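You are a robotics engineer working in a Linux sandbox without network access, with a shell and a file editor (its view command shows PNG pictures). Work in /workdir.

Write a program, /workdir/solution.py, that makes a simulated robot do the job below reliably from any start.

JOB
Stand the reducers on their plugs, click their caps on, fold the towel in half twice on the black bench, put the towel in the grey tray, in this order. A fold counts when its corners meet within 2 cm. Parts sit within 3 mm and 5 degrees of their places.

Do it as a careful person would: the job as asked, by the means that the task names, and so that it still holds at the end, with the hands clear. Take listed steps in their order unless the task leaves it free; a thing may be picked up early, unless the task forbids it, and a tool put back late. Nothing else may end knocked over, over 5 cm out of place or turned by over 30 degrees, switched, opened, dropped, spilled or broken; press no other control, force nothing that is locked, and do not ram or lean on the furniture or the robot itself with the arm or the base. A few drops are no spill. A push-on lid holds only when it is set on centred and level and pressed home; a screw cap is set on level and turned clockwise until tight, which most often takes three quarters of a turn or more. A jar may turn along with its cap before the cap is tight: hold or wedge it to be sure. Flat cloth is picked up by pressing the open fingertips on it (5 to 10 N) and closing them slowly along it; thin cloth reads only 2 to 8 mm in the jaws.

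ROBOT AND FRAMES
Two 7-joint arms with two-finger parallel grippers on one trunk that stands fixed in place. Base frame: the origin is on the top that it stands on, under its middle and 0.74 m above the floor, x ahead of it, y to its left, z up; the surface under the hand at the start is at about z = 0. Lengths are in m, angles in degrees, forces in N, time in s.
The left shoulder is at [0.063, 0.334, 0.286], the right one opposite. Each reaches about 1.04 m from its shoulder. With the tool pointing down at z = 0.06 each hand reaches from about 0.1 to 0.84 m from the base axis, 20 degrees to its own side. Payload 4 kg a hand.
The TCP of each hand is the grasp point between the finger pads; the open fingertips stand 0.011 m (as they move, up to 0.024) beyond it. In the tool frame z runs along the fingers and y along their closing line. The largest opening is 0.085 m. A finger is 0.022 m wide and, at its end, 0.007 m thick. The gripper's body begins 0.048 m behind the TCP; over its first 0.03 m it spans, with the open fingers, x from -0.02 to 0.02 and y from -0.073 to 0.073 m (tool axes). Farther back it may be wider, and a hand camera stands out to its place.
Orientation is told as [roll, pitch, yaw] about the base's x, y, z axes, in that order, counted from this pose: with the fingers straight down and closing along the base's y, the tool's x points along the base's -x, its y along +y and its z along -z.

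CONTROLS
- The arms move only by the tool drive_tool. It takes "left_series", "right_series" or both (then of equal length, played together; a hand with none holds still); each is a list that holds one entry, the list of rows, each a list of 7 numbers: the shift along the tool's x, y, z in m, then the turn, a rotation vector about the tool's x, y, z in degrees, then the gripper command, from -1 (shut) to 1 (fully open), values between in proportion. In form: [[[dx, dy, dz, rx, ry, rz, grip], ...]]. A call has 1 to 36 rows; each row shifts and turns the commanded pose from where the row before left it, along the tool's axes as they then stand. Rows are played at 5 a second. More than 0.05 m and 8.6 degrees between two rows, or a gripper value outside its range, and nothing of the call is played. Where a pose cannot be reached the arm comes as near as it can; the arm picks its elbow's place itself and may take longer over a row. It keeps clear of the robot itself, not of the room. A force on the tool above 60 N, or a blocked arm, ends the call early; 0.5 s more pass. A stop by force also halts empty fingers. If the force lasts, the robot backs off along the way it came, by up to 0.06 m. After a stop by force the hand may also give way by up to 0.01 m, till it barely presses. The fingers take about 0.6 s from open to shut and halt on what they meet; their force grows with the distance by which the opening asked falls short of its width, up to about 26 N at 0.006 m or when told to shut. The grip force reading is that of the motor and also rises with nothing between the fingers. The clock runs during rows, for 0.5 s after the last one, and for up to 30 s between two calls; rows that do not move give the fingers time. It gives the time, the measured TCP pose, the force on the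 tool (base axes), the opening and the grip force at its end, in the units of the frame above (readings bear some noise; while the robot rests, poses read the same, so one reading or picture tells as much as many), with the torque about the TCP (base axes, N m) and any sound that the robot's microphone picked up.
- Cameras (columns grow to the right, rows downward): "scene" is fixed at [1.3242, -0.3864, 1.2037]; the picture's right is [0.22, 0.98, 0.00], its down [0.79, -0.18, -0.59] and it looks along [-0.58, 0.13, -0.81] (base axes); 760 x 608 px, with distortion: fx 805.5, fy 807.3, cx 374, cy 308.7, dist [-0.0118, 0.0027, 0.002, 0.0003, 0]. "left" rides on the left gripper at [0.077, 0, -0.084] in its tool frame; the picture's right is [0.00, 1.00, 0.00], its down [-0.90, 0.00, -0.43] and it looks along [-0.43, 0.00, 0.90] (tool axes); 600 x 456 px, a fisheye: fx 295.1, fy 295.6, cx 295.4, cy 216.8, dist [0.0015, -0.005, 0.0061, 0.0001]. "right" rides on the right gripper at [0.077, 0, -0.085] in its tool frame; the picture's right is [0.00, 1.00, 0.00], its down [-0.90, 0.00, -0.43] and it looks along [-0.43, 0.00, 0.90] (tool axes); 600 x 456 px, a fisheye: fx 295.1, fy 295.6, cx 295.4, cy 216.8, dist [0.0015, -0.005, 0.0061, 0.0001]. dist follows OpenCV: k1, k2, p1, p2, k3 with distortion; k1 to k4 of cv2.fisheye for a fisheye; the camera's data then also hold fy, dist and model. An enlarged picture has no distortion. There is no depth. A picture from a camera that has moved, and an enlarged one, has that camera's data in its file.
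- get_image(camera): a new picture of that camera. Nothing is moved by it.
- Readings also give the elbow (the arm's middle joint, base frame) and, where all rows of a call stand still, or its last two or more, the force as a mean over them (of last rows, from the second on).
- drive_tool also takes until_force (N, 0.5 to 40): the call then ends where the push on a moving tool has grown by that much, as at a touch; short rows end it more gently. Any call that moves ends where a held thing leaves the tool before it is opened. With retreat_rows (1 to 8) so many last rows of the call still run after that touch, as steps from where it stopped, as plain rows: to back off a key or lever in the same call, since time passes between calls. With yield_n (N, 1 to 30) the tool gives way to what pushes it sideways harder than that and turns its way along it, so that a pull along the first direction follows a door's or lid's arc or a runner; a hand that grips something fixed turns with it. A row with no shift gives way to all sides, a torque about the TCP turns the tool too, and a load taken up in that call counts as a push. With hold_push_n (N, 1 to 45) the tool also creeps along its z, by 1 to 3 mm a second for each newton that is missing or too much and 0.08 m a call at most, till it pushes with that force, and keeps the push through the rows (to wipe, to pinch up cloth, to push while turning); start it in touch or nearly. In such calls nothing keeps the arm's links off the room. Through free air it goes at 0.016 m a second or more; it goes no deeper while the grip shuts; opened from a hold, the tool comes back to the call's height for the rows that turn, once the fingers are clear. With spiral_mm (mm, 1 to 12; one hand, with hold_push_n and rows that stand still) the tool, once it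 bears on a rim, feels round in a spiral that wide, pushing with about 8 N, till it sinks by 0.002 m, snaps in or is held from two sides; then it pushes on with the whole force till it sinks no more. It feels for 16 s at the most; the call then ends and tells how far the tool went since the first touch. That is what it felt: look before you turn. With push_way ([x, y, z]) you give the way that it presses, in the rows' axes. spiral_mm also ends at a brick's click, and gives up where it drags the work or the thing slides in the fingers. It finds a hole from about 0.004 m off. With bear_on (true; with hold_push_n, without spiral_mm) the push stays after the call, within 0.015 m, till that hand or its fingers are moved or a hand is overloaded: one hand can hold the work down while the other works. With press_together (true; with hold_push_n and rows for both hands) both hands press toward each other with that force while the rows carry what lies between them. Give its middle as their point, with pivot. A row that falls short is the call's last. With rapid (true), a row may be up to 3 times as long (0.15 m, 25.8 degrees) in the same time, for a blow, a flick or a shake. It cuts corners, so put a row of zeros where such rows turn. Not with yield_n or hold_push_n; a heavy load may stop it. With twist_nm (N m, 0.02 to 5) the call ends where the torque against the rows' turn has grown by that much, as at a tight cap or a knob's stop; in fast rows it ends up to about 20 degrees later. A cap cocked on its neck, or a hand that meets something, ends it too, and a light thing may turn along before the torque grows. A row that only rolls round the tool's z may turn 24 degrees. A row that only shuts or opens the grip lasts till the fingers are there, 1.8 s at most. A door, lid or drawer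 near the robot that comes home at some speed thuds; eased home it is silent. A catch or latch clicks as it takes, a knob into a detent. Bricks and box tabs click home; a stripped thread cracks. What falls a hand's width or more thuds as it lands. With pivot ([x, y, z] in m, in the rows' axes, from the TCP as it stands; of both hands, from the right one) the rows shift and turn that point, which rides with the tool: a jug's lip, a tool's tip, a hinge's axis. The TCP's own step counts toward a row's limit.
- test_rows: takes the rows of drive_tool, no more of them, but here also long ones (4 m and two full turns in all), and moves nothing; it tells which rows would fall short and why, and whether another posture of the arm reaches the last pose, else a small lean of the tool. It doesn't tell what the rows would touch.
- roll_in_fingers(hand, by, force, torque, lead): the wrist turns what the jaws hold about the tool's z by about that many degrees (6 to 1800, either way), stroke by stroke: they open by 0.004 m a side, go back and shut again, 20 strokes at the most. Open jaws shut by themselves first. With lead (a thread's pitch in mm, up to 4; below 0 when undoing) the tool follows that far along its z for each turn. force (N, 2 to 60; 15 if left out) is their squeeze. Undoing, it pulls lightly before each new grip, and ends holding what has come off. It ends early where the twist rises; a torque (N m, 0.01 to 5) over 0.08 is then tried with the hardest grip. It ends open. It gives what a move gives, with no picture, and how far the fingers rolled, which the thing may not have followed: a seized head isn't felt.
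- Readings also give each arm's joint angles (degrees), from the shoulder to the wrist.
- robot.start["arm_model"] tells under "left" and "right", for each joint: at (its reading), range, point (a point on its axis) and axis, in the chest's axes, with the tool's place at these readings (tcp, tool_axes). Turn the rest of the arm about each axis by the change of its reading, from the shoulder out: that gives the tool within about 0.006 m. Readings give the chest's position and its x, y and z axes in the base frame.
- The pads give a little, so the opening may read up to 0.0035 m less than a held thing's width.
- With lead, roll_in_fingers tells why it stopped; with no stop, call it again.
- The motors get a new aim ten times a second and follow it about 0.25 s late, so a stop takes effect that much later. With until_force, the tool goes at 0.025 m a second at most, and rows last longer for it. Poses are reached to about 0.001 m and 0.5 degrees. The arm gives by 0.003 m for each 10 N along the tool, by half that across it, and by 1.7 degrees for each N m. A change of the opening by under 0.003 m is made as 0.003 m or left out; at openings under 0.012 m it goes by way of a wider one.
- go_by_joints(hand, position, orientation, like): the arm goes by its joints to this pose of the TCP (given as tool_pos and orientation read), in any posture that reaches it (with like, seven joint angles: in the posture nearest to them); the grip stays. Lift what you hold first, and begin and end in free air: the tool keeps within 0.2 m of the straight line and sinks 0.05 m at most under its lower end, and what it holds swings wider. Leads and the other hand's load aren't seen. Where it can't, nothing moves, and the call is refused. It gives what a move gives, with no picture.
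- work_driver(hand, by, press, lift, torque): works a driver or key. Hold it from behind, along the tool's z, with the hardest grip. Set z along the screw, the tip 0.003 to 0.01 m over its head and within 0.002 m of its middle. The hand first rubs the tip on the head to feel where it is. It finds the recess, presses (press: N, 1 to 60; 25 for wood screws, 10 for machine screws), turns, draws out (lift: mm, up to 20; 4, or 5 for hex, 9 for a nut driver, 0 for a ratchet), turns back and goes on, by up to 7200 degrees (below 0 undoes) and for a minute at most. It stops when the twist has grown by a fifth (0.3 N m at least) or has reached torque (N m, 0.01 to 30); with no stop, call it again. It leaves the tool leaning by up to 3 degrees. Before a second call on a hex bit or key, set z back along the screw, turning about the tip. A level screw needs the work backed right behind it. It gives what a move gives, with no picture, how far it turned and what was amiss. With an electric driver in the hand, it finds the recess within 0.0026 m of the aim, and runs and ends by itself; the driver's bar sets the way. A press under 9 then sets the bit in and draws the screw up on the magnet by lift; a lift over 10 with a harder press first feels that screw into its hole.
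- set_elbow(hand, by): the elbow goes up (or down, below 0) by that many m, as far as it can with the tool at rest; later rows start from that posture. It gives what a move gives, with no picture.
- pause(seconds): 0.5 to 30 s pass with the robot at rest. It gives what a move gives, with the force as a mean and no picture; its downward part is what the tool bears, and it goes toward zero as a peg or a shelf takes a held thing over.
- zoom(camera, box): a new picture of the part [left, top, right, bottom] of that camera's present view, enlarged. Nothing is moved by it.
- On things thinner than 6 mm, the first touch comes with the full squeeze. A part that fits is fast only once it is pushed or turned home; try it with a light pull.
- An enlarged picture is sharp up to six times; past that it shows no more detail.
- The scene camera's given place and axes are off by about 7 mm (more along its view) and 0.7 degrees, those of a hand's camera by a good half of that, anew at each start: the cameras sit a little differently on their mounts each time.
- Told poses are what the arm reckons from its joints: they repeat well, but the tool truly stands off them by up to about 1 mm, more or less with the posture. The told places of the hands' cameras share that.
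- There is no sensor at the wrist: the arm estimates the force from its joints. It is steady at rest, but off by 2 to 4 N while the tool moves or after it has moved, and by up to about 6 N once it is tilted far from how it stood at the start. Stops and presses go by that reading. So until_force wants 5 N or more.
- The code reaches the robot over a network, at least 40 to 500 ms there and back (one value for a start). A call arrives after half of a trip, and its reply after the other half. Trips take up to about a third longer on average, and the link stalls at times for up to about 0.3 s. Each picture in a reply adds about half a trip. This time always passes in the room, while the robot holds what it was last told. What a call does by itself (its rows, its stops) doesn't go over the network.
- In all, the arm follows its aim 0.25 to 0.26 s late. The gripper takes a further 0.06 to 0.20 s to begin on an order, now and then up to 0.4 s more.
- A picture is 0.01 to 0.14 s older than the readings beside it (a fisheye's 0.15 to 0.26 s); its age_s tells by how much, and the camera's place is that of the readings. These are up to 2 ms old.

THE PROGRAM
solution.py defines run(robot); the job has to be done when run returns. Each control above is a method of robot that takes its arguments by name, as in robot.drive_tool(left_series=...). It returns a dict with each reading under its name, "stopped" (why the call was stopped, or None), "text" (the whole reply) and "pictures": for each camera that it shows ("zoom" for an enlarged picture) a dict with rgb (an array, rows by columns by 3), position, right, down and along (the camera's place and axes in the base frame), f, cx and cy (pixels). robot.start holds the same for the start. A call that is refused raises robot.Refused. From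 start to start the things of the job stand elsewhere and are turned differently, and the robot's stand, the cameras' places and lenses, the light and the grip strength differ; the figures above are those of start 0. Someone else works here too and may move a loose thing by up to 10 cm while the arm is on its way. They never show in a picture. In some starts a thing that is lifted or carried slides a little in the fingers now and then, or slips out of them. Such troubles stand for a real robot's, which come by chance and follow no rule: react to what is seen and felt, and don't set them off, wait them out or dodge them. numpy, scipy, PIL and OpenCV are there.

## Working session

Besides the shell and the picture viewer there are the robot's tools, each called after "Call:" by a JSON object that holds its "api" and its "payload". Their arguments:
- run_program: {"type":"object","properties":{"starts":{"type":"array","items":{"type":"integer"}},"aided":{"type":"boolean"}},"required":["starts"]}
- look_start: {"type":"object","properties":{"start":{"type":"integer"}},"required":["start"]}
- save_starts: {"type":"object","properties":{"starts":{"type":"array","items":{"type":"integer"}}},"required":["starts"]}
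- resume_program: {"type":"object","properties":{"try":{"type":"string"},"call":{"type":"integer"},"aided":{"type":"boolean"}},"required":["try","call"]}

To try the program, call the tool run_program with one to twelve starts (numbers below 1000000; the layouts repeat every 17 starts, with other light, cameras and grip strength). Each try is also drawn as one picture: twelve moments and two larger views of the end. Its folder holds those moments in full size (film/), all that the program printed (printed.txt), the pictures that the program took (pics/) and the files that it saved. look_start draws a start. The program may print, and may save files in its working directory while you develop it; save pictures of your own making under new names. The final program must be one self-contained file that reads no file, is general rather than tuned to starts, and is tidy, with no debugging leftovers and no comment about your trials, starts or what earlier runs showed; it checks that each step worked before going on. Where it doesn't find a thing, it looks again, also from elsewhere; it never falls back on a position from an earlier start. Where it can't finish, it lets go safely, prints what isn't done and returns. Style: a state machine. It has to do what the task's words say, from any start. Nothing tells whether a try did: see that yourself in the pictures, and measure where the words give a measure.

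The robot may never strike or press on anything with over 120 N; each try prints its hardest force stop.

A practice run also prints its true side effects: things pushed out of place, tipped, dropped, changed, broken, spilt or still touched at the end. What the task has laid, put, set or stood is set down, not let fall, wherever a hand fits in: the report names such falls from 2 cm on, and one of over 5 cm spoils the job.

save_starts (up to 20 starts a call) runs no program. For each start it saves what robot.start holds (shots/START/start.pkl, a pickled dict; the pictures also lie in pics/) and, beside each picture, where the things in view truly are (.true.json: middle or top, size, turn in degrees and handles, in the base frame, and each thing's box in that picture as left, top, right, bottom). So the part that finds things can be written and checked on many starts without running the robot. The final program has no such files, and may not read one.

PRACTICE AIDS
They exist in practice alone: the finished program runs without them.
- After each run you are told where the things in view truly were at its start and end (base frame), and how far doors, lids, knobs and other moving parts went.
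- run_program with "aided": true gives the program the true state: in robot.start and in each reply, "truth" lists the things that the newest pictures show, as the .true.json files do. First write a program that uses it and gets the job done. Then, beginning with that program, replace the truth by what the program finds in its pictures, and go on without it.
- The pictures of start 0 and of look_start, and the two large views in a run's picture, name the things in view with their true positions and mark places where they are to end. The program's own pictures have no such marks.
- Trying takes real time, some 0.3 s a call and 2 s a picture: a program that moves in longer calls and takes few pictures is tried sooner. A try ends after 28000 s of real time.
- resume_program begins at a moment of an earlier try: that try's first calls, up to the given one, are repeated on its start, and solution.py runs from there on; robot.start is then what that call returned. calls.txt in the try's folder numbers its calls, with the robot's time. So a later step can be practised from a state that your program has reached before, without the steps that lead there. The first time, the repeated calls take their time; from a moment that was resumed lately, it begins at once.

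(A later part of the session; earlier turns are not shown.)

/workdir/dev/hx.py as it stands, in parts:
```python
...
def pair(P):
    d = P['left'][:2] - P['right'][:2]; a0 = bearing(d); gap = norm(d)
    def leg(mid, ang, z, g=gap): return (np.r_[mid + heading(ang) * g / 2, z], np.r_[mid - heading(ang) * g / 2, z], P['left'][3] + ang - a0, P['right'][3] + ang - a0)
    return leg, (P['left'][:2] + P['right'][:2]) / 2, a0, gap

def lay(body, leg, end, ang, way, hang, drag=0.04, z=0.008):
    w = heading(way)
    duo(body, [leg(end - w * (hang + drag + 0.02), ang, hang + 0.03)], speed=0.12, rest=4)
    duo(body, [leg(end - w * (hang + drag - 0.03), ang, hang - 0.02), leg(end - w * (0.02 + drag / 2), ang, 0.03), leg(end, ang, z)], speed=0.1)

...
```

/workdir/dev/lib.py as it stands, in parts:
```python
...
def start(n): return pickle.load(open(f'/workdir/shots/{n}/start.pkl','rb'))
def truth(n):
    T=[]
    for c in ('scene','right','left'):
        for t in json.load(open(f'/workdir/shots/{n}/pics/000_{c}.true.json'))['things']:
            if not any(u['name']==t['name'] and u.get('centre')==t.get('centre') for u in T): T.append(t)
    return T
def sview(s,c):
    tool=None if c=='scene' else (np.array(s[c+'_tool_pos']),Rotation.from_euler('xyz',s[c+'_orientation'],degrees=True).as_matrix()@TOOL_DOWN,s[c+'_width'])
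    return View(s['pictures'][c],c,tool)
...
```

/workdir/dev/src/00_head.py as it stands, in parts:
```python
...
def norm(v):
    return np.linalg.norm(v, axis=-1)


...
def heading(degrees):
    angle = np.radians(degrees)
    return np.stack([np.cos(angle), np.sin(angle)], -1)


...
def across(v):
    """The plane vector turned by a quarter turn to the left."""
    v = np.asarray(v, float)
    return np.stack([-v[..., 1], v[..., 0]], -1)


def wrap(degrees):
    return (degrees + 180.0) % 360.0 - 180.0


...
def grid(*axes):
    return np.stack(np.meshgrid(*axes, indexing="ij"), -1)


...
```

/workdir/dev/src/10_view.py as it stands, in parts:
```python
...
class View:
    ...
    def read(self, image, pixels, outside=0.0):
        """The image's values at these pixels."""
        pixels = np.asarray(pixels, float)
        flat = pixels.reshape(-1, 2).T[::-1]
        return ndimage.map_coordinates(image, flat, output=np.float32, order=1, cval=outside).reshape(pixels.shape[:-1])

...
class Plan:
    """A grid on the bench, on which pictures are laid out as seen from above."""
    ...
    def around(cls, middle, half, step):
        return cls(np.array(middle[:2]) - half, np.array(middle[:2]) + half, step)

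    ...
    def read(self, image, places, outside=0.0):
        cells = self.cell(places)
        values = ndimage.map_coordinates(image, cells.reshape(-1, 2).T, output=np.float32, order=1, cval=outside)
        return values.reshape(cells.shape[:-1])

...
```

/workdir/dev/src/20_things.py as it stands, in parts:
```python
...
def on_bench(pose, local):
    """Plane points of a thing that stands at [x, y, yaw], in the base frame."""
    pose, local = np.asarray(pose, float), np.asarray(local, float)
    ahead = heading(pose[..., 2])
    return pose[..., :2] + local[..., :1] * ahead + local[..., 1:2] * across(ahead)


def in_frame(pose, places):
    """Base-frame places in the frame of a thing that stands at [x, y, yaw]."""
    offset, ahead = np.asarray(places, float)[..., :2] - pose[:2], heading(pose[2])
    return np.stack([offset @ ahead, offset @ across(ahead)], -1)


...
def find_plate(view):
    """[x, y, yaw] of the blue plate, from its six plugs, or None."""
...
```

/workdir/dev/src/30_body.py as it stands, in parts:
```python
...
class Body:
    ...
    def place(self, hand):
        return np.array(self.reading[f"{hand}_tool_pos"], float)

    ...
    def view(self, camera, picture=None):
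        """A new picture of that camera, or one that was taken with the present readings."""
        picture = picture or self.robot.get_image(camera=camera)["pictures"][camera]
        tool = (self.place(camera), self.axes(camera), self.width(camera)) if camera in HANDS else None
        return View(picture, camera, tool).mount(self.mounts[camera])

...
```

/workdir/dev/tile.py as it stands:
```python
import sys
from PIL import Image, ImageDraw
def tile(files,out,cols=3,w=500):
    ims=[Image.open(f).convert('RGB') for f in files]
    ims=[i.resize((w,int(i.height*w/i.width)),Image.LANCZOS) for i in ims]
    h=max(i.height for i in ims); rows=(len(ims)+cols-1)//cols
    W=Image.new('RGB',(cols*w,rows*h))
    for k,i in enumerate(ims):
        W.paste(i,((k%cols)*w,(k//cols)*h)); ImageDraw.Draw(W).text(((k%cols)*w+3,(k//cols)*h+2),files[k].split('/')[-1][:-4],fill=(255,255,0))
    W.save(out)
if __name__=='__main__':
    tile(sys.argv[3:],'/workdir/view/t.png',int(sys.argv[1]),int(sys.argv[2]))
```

View /workdir/view/t.png

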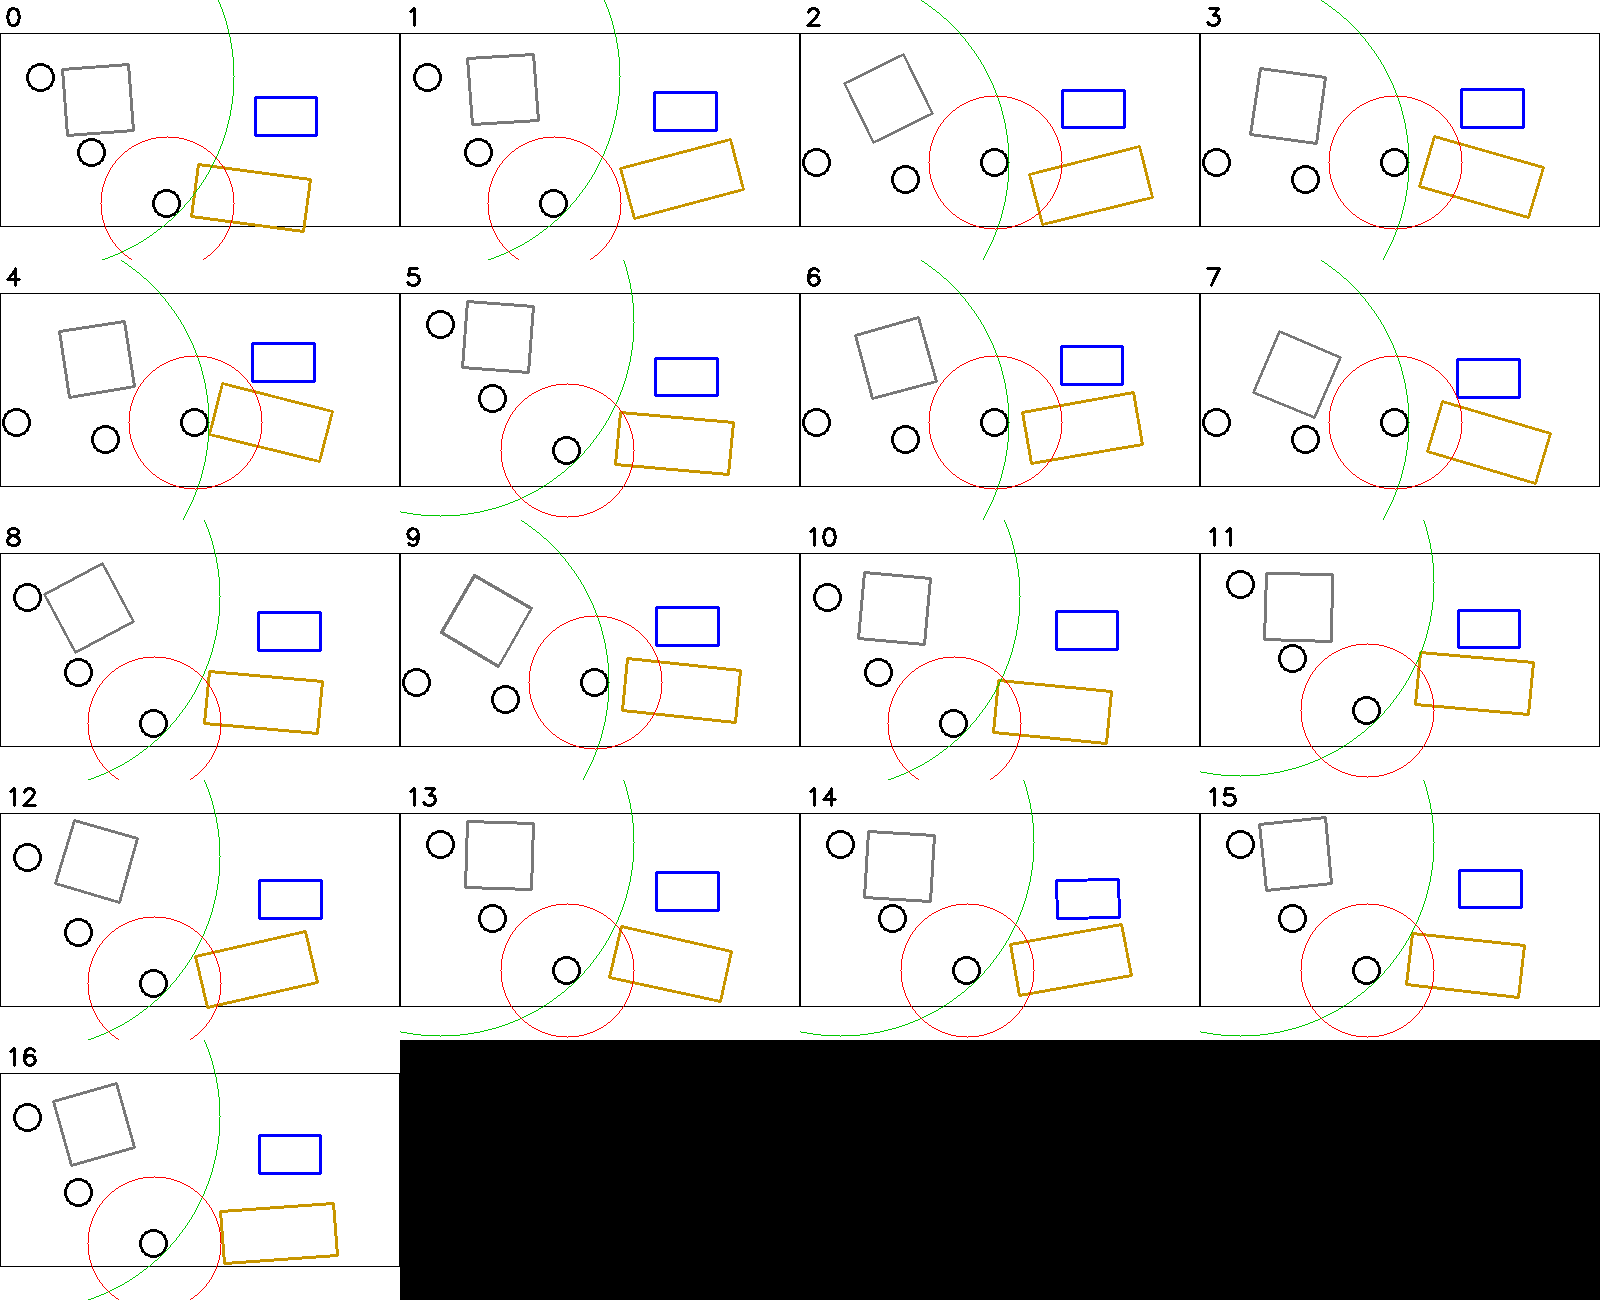

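```bash
cd /workdir; cat runs/008_start1/dbg.txt | cut -c1-200 | head -120; grep -c . runs/008_start1/calls.txt; sed -n 1,40p runs/008_start1/calls.txt | cut -c1-150
```

```text
calibration 4 1.0 [0.253 3.5 -2.5 0.428 3.7 1.5]
mount [0.000 0.004 -0.003 0.000 0.004 0.002] [0.654 -0.442 314.9] 17.1
[0.464 -0.604 150.0] [0.472 -0.612 148.7] 4.0
scene [0.224 -3.0 -13.8 -7.3 -2.5 1.1]
left [0.584 2.4 0.382 -6.0 0.183 -3.4]
12 [[large reducer [0.917 -0.384]] [small reducer [0.819 -0.531]] [yellow cap [0.461 -0.251]] [red cap [0.617 -0.244]] [red cap [0.638 -0.124]] [red cap [0.501 -0.316]] [large reducer [0.710 -0.280]] 
look large reducer [0.711 -0.280] [0.961 -0.219] 0.848 [0.710 -0.280 0.052 192.3 0.000 0.000] 0.349
look large reducer [0.711 -0.280] [0.237 -0.065] 0.876 [0.711 -0.280 0.052 192.3 0.000 0.000] 0.349
held [-0.472 0.652 -0.084] [-0.288 0.895 52.0] -0.640 0.912 39.5
stand 0.082 [-0.049 0.327] [-0.700 -0.100 7.1]
58.4 49 [2.2 41.3 19.7 87.5 -16.2 54.3 20.6]
look large reducer [0.763 -0.409] [0.550 -0.618] 0.838 [0.763 -0.408 0.052 158.9 0.000 0.000] 2.5
look large reducer [0.763 -0.409] [-0.004 -0.382] 0.857 [0.763 -0.409 0.052 158.9 0.000 0.000] 2.5
held [-0.377 1.2 -0.005] [0.005 0.749 52.1] -0.700 0.815 39.5
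stand 0.206 [0.416 -0.958] [-3.7 1.4 8.4]
82.0 67 [-1.9 48.8 23.7 72.4 -20.2 62.7 6.6]
look large reducer [0.919 -0.384] [1.9 0.642] 0.913 [0.913 -0.384 0.051 176.6 30.0 0.000] 11.3
look large reducer [0.920 -0.383] [0.607 0.368] 0.960 [0.915 -0.384 0.051 176.6 30.0 0.000] 11.3
held [-6.3 1.1 13.2] [-28.2 1.1 58.5] 1.4 0.627 39.3
stand -4.3 [-0.315 0.195] [-1.4 2.1 -0.500]
108.3 87 [15.1 47.5 40.5 90.3 -24.4 26.7 -18.6]
look small reducer [0.766 -0.216] [-0.124 0.839] 0.865 [0.765 -0.217 0.048 196.9 6.0 0.000] 2.5
look small reducer [0.767 -0.216] [0.186 0.127] 0.913 [0.765 -0.216 0.048 196.9 6.0 0.000] 2.5
held [-0.511 0.957 0.494] [-4.3 0.960 48.5] -0.002 0.987 29.5
stand -0.548 [0.335 0.300] [-2.3 0.900 6.6]
133.2 105 [2.6 42.7 12.9 84.3 -15.0 49.4 35.2]
look small reducer [0.845 -0.304] [0.643 -0.212] 0.942 [0.841 -0.305 0.048 189.7 18.0 0.000] 6.8
look small reducer [0.845 -0.305] [-0.158 -0.226] 0.951 [0.842 -0.305 0.048 189.7 18.0 0.000] 6.8
held [0.425 0.683 0.906] [-10.8 0.883 47.0] -0.153 0.789 29.5
stand -1.0 [1.2 0.225] [-1.4 2.6 6.6]
155.4 121 [-5.5 42.8 9.3 86.7 -21.4 35.4 34.8]
look small reducer [0.821 -0.531] [0.554 -0.296] 0.961 [0.818 -0.530 0.048 165.4 18.0 0.000] 6.9
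look small reducer [0.821 -0.531] [-0.073 -0.073] 0.942 [0.818 -0.530 0.048 165.4 18.0 0.000] 6.9
held [0.242 1.6 -0.190] [-11.7 1.3 46.6] 0.085 0.845 29.5
stand 0.233 [0.562 -0.743] [-1.1 1.1 2.9]
180.9 139 [-10.8 50.4 9.2 69.4 -20.8 46.3 39.5]
look red cap [0.501 -0.315] [1.7 -0.234] 1.0 [0.500 -0.315 0.024 152.4 0.000 0.000] 0.973
look red cap [0.501 -0.315] [-0.264 0.235] 1.0 [0.501 -0.315 0.024 152.4 0.000 0.000] 0.973
held [-0.533 0.985 1.1] [-0.768 0.975 25.1] 0.011 0.767 45.5
touch 6.3 [-0.900 0.100] [1.0 2.1 1.5] 0.045 {'stopped': "stopped in row 5 (right hand): the force on the tool changed by as much as was asked; the commanded pose now lies on the row's line, as far al
10 0.900 [0.300 -0.100] [-1.4 0.400 8.8] 0.045 {'stopped': None, 'time': 203.0}
20 0.000 [0.900 -0.100] [-4.9 1.6 19.8] 0.045 {'stopped': None, 'time': 204.6}
30 -9.3 [1.8 -0.200] [-6.4 1.5 26.2] 0.045 {'stopped': None, 'time': 206.2, 'heard': 'snap'}
unload -9.2 [1.4 -0.200] [0.400 1.8 6.7] 0.045 {'stopped': None, 'time': 207.2}
210.5 165 [2.1 41.5 19.3 87.0 -15.4 54.5 20.1]
look red cap [0.617 -0.243] [-0.446 -0.011] 1.0 [0.617 -0.243 0.024 181.7 0.000 0.000] 1.0
look red cap [0.617 -0.244] [0.385 -0.130] 1.0 [0.617 -0.243 0.024 181.7 0.000 0.000] 1.0
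held [-0.324 1.0 0.578] [-0.639 1.1 23.9] -0.155 0.733 45.5
touch 1.9 [0.300 -0.200] [-0.700 -0.300 2.8] 0.045 {'stopped': "stopped in row 7 (right hand): the force on the tool changed by as much as was asked; the commanded pose now lies on the row's line, as 
10 1.7 [1.1 -0.300] [-3.1 0.800 10.4] 0.045 {'stopped': None, 'time': 227.5}
20 1.5 [1.2 -0.500] [-6.6 2.1 19.7] 0.045 {'stopped': None, 'time': 229.1}
30 -8.2 [2.8 -0.500] [-7.0 3.7 26.1] 0.045 {'stopped': None, 'time': 230.7, 'heard': 'snap'}
unload -8.2 [2.3 -0.400] [-0.500 1.4 7.2] 0.045 {'stopped': None, 'time': 231.7}
235.2 185 [-5.0 48.3 16.9 72.1 -14.3 61.5 25.1]
look red cap [0.637 -0.124] [-0.074 -0.218] 1.0 [0.637 -0.124 0.024 185.1 0.000 0.000] 0.717
look red cap [0.637 -0.124] [-0.015 0.276] 1.0 [0.637 -0.124 0.024 185.1 0.000 0.000] 0.717
held [-0.247 0.224 0.375] [-0.901 0.768 24.3] -0.152 0.800 45.5
touch 1.6 [0.300 -0.100] [0.100 0.000 2.9] 0.045 {'stopped': "stopped in row 7 (right hand): the force on the tool changed by as much as was asked; the commanded pose now lies on the row's line, as fa
10 1.5 [0.900 -0.500] [-2.6 0.600 10.3] 0.045 {'stopped': None, 'time': 258.6}
20 1.2 [1.1 -0.700] [-6.6 1.9 20.2] 0.045 {'stopped': None, 'time': 260.1}
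30 -5.2 [2.9 -0.400] [-7.8 4.5 25.7] 0.045 {'stopped': None, 'time': 261.7, 'heard': 'snap'}
unload -5.0 [2.4 -0.200] [-3.4 1.0 10.0] 0.045 {'stopped': None, 'time': 262.7}
265.7 211 [-11.2 57.5 15.7 51.8 -13.8 72.3 22.6]
look yellow cap [0.462 -0.252] [1.4 -0.681] 1.0 [0.461 -0.251 0.025 191.7 0.000 0.000] 0.687
look yellow cap [0.463 -0.252] [0.470 -0.246] 0.950 [0.462 -0.252 0.025 191.7 0.000 0.000] 0.687
held [-0.989 0.906 0.769] [-1.5 1.3 26.6] 0.106 0.667 36.0
touch 5.2 [0.600 0.100] [1.2 1.6 1.8] 0.036 {'stopped': "stopped in row 6 (right hand): the force on the tool changed by as much as was asked; the commanded pose now lies on the row's line, as far alo
10 1.3 [0.300 -0.100] [-1.9 1.7 9.0] 0.036 {'stopped': None, 'time': 290.2}
20 -1.2 [0.200 -0.300] [-6.5 0.700 18.2] 0.036 {'stopped': None, 'time': 291.8, 'heard': 'snap'}
30 -12.3 [2.9 0.100] [-5.3 2.2 21.4] 0.035 {'stopped': None, 'time': 293.4}
unload -12.2 [1.6 0.200] [-0.400 2.7 3.5] 0.035 {'stopped': None, 'time': 294.4}
297.1 239 [2.9 46.1 12.0 77.0 -10.4 57.9 23.1]
look yellow cap [0.570 -0.159] [0.564 -0.042] 1.0 [0.569 -0.159 0.025 191.5 0.000 0.000] 0.721
look yellow cap [0.570 -0.159] [0.444 0.070] 0.925 [0.570 -0.159 0.025 191.5 0.000 0.000] 0.721
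held [-1.1 1.2 1.9] [-1.5 1.1 27.3] 0.027 0.600 36.0
touch 5.4 [0.600 -0.100] [-0.400 0.700 1.8] 0.036 {'stopped': "stopped in row 6 (right hand): the force on the tool changed by as much as was asked; the commanded pose now lies on the row's line, as f
10 2.4 [1.2 -0.500] [-1.1 1.6 8.3] 0.036 {'stopped': None, 'time': 321.5}
20 2.0 [1.3 -0.500] [-6.3 2.4 19.8] 0.036 {'stopped': None, 'time': 323.1}
30 -8.6 [4.1 0.100] [-3.8 1.8 20.8] 0.035 {'stopped': None, 'time': 324.7}
unload -8.3 [2.9 -0.300] [-0.200 1.4 6.6] 0.035 {'stopped': None, 'time': 325.7}
329.1 265 [-2.4 53.4 12.3 60.8 -10.4 66.4 21.6]
look yellow cap [0.491 -0.058] [-0.451 -0.628] 1.0 [0.492 -0.058 0.025 190.3 0.000 0.000] 0.767
look yellow cap [0.492 -0.058] [0.304 -0.103] 0.950 [0.491 -0.058 0.025 190.3 0.000 0.000] 0.767
held [-1.1 1.2 2.1] [-0.912 1.0 26.7] 0.019 0.633 35.2
touch 4.9 [0.500 0.100] [0.200 1.3 0.900] 0.035 {'stopped': "stopped in row 7 (right hand): the force on the tool changed by as much as was asked; the commanded pose now lies on the row's line, as far
10 0.500 [0.100 0.000] [-1.2 -0.100 6.9] 0.035 {'stopped': None, 'time': 357.3}
20 -0.300 [0.600 -0.200] [-8.7 0.500 19.7] 0.035 {'stopped': None, 'time': 358.9}
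30 -7.5 [2.6 0.200] [-7.1 0.600 24.8] 0.035 {'stopped': None, 'time': 360.5, 'heard': 'snap'}
unload -7.4 [2.0 0.400] [-3.1 2.4 9.4] 0.035 {'stopped': None, 'time': 361.5}
364.9 295 [-9.0 63.9 9.9 37.7 -9.0 78.7 26.4]
263
1 5.0 s drive_tool
2 10.4 s drive_tool
3 10.5 s get_image
4 14.4 s drive_tool
5 14.4 s get_image
6 18.1 s drive_tool
7 18.2 s get_image
8 22.0 s drive_tool
9 22.1 s get_image
10 26.6 s drive_tool
11 26.7 s get_image
12 33.4 s drive_tool
13 34.4 s drive_tool
14 35.4 s drive_tool
15 36.4 s drive_tool
16 36.4 s get_image
17 37.9 s drive_tool
18 38.9 s drive_tool
19 39.9 s drive_tool
20 39.9 s get_image
21 41.0 s drive_tool
22 42.0 s drive_tool
23 43.0 s drive_tool
24 44.9 s drive_tool
25 47.1 s drive_tool
26 49.9 s drive_tool
27 50.0 s get_image
28 51.2 s drive_tool
29 52.2 s drive_tool
30 53.2 s drive_tool
31 55.4 s drive_tool
32 57.2 s drive_tool
33 58.4 s drive_tool
34 61.2 s drive_tool
35 61.3 s get_image
36 62.7 s drive_tool
37 62.8 s get_image
38 63.9 s drive_tool
39 64.8 s drive_tool
40 65.8 s drive_tool
```

```bash
cd /workdir; ls runs/008_start1/pics/*.png | xargs -n1 basename | tr '\n' ' '; python3 dev/tile.py 4 480 $(ls runs/008_start1/pics/*right.png | sed -n '9p;13p;14p;15p;18p;26p;27p;36p')
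```

```text
000_left.png 000_right.png 000_scene.png 004_right.png 006_right.png 009_right.png 011_right.png 014_right.png 020_right.png 025_right.png 033_right.png 044_right.png 046_right.png 058_right.png 069_right.png 071_right.png 081_right.png 091_right.png 095_right.png 101_right.png 112_right.png 114_right.png 121_right.png 131_right.png 135_right.png 144_right.png 156_right.png 159_right.png 164_right.png 179_right.png 181_right.png 186_right.png 197_right.png 199_right.png 210_right.png 222_right.png 225_right.png 236_right.png 250_right.png 252_right.png 260_right.png 274_right.png 278_right.png 288_right.png 301_right.png 
```

View /workdir/view/t.png

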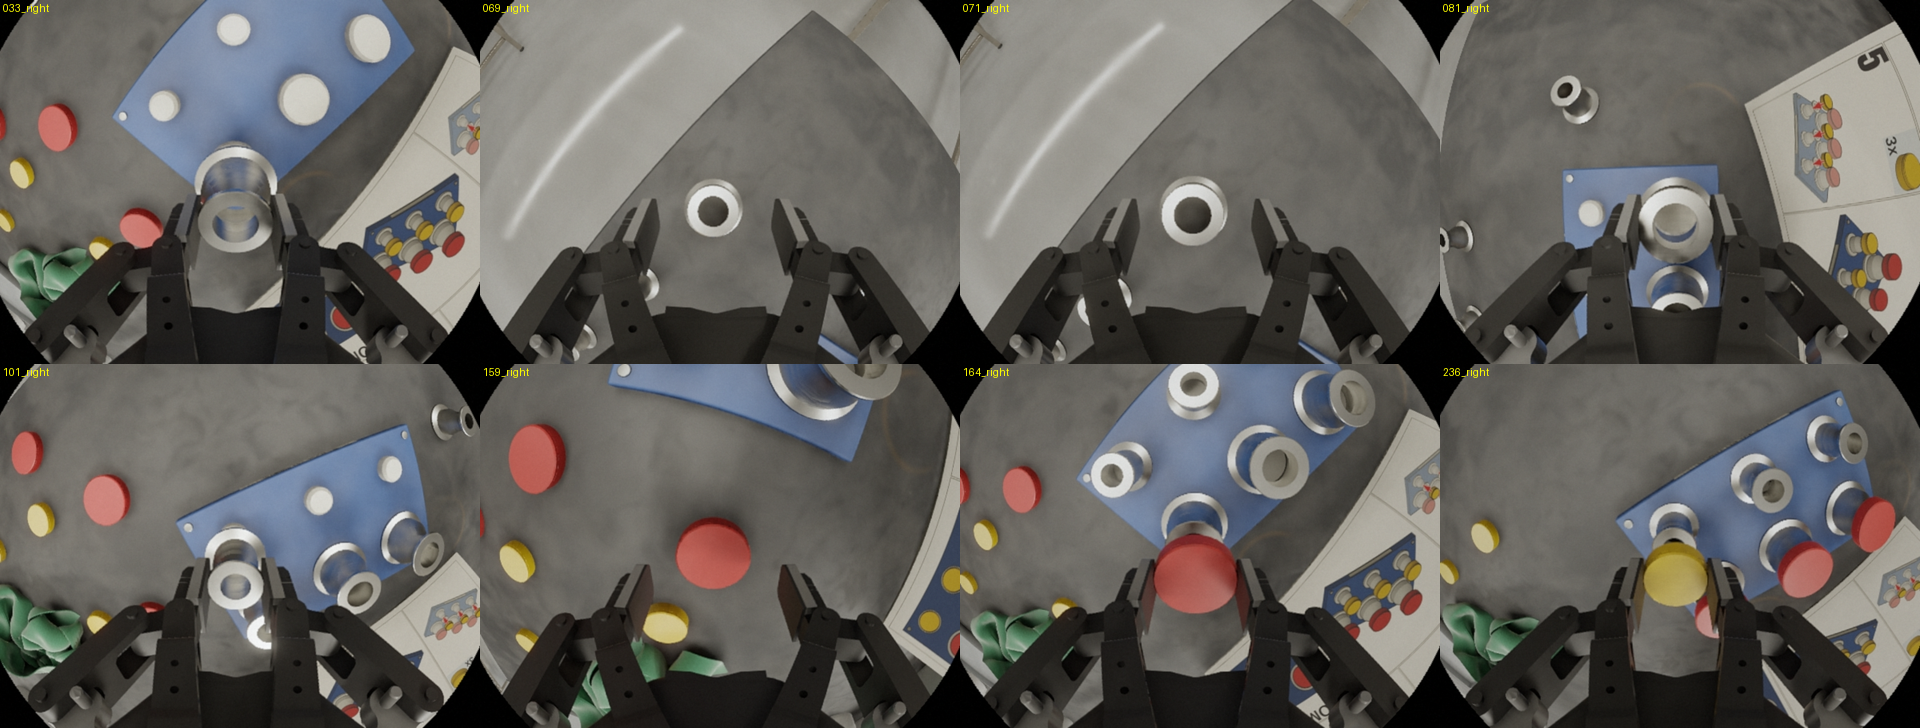

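```bash
cd /workdir; cat > dev/src/22_bench.py <<'E'


# ---------------------------------------------------------------- the bench and the tray

TRAY_HALF = 0.1215
TRAY_RIM = 0.025
SQUARE = np.array([[-1, -1], [1, -1], [1, 1], [-1, 1]])


def grey_slopes(view, plan, z):
    """The slopes of the brightness along the plan's axes, cut off at 1, where the picture is neither hidden nor coloured."""
    coloured = np.max([view.colours[name] for name in ("green", "blue", "red", "yellow")], 0) > 0.13
    usable = cv2.erode(np.uint8((view.clear > 0) & ~coloured), np.ones((5, 5), np.uint8))
    image, usable = plan.lay(view, z, cv2.GaussianBlur(view.colours["bright"], (0, 0), 0.7), usable)
    slopes = np.stack([cv2.Sobel(image, cv2.CV_32F, dx, dy, scale=0.125) for dx, dy in ((0, 1), (1, 0))], -1)
    return slopes * ((usable > 0.99) / (norm(slopes) + 8 * plan.step))[..., None]


def find_tray(view):
    """[x, y, yaw] of the square tray, and the share of its rim along which the picture has an edge."""
    def best_of(plan, yaws):
        slopes = grey_slopes(view, plan, TRAY_RIM)
        reach = int(1.45 * TRAY_HALF / plan.step)
        offsets = grid(*[np.arange(-reach, reach + 1.0)] * 2) * plan.step
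        found = []
        for yaw in yaws:
            sides = []
            for out in heading([yaw, yaw + 90]):
                edge = np.float32(np.abs(slopes @ out) - np.abs(slopes @ across(out)))
                for sign in (-1, 1):
                    side = np.exp(-0.5 * ((offsets @ out - sign * TRAY_HALF) / (0.002 + 0.3 * plan.step)) ** 2) * (np.abs(offsets @ across(out)) < 0.105)
                    sides.append(cv2.filter2D(edge, -1, side / side.sum(), borderType=cv2.BORDER_CONSTANT))
            score = np.mean(np.sqrt(np.maximum(sides, 0.0)), 0) ** 2
            cell = np.unravel_index(score.argmax(), score.shape)
            found.append((float(score[cell]), np.r_[plan.place(cell), yaw]))
        return max(found, key=lambda pair: pair[0])

    _, tray = best_of(Plan((-0.15, -0.45), (0.75, 0.55), 0.004), np.arange(0.0, 90.0, 3.0))
    score, tray = best_of(Plan.around(tray, 0.19, 0.0015), tray[2] + np.arange(-3.0, 3.1, 0.75))
    return tray, score


def find_brink(view, plate):
    """[x, y, yaw] of the bench's front edge beside the plate, with the bench to the left of yaw, and how well it fits."""
    plan = Plan.around(view.place, 0.5, 0.002)
    slopes = grey_slopes(view, plan, 0.0)
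    along = np.arange(-0.3, 0.3, 0.01)[:, None] * [1, 0]
    abreast = in_frame(plate, view.place)[0]
    tries = grid(np.arange(0.1, 0.5, 0.001), np.arange(-12.0, 12.1, 0.25)).reshape(-1, 2)
    lines = np.c_[on_bench(plate, np.c_[np.full(len(tries), abreast), tries[:, 0]]), plate[2] + 180 + tries[:, 1]]
    rise = np.float32(slopes @ across(heading(plate[2])))
    scores = plan.read(np.maximum(rise, 0.0), on_bench(lines[:, None], along)).mean(1)
    return lines[scores.argmax()], float(scores.max())
E
cat > dev/t_tray.py <<'E'
import sys; sys.path.insert(0,'/workdir/dev')
from lib import *
for n in range(17):
    s=start(n); T=truth(n)
    tr=[t for t in T if t['name']=='towel tray'][0]; trp=np.r_[tr.get('centre',tr.get('top'))[:2],tr.get('yaw',tr.get('turn'))]
    b=[t for t in T if t['name']=='black bench'][0]; B=np.r_[b.get('centre',b.get('top'))[:2],b.get('yaw',b.get('turn'))]
    pl=find_plate(sview(s,'scene'))
    out=''
    for c in ('scene','left','right'):
        v=sview(s,c); t0=time.time(); t,sc=find_tray(v); dt=time.time()-t0
        out+=' | %s %.2f d %4.0f %4.0f a %5.1f'%(c[0],sc,*((t-trp)[:2]*1e3),(t[2]-trp[2]+45)%90-45)
        if c!='scene':
            t0=time.time(); e,sc=find_brink(v,pl); out+=' edge %.2f %4.0f %5.1f'%(sc,1e3*(in_frame(B,e)[1]+0.358),wrap(e[2]-B[2]))
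    print(n,out,'%.2f %.2f'%(dt,time.time()-t0))
E
python3 dev/t_tray.py
```

```text
0  | s 0.36 d  -20  -10 a   1.2 | l 0.11 d  327  190 a  -4.8 edge 0.88   -4   0.0 | r 0.15 d  288 -446 a -10.8 edge 0.21   -7  -2.5 0.48 0.13
1  | s 0.62 d    0   -4 a  -1.0 | l 0.16 d  236 -114 a  -4.0 edge 0.90   -6  -0.2 | r 0.24 d  213 -136 a  -1.0 edge 0.39    2   0.0 0.52 0.14
2  | s 0.66 d   15  -35 a  -0.5 | l 0.50 d   -4   -1 a   0.2 edge 0.68   -5   0.8 | r 0.20 d    9  -25 a   1.0 edge 0.76   -9   0.0 0.49 0.15
3  | s 0.56 d    8  -51 a   2.0 | l 0.28 d    2   -3 a   0.5 edge 0.91   -6   0.0 | r 0.19 d  -42 -283 a   5.8 edge 0.49   -9   0.0 0.49 0.13
4  | s 0.58 d   37    1 a   0.0 | l 0.36 d   -2   -3 a   0.0 edge 0.67   -7   0.5 | r 0.16 d  114 -275 a  -7.5 edge 0.87   -6   0.2 0.48 0.15
5  | s 0.54 d  -10  -13 a  -0.5 | l 0.12 d  376 -320 a   4.0 edge 0.87   -5  -0.5 | r 0.16 d  379 -357 a   4.8 edge 0.61   -4  -0.5 0.48 0.15
6  | s 0.65 d   30  -45 a  -0.8 | l 0.48 d    3    3 a   0.0 edge 0.64  -11  -0.2 | r 0.10 d  121 -262 a -15.0 edge 0.89  -14   0.0 0.49 0.15
7  | s 0.69 d  -12    5 a  -0.2 | l 0.24 d  181  222 a  22.2 edge 0.89   -9  -0.2 | r 0.08 d   96 -284 a -44.5 edge 0.88   -8   0.0 0.49 0.15
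8  | s 0.57 d    5  -11 a   0.5 | l 0.25 d   -2   -3 a   1.2 edge 0.91   -4   0.5 | r 0.11 d  330 -283 a -26.5 edge 0.16  180  -2.0 0.50 0.16
9  | s 0.67 d   10   -1 a   1.5 | l 0.53 d   -1   -4 a   0.0 edge 0.67   -8   0.0 | r 0.10 d   -9  -16 a   0.8 edge 0.75   -7   0.2 0.49 0.15
10  | s 0.58 d    5   -1 a  -1.0 | l 0.14 d  313 -200 a   5.8 edge 0.90   -7  -0.2 | r 0.17 d  143 -199 a  -1.0 edge 0.30  -10   1.0 0.49 0.14
11  | s 0.67 d   22    0 a  -1.2 | l 0.13 d  383 -458 a  -2.8 edge 0.83  -10  -0.5 | r 0.16 d  458  -41 a   2.5 edge 0.63   -4   0.2 0.47 0.14
12  | s 0.65 d  -13  -28 a  -0.5 | l 0.31 d   -2   -1 a  -0.5 edge 0.91   -4  -0.8 | r 0.13 d  224 -189 a  15.2 edge 0.42   -1  -0.5 0.49 0.15
13  | s 0.40 d   12    7 a   0.5 | l 0.10 d  312 -533 a -10.0 edge 0.54   -6   0.0 | r 0.18 d  207 -197 a   1.2 edge 0.56    1   0.2 0.51 0.14
14  | s 0.58 d  -20  -16 a  -0.8 | l 0.10 d  338   33 a   3.0 edge 0.88   -6  -0.2 | r 0.15 d  319 -454 a  13.5 edge 0.51  -15  -0.5 0.49 0.14
15  | s 0.68 d   13  -10 a   0.8 | l 0.20 d  190 -159 a  -6.0 edge 0.84   -8  -0.5 | r 0.10 d  388 -401 a   4.5 edge 0.31   -5  -0.5 0.49 0.17
16  | s 0.52 d   22  -29 a   0.5 | l 0.30 d   15  -10 a  -1.0 edge 0.89   -8   0.2 | r 0.17 d  208 -135 a -16.0 edge 0.51  -12  -0.2 0.49 0.14
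```

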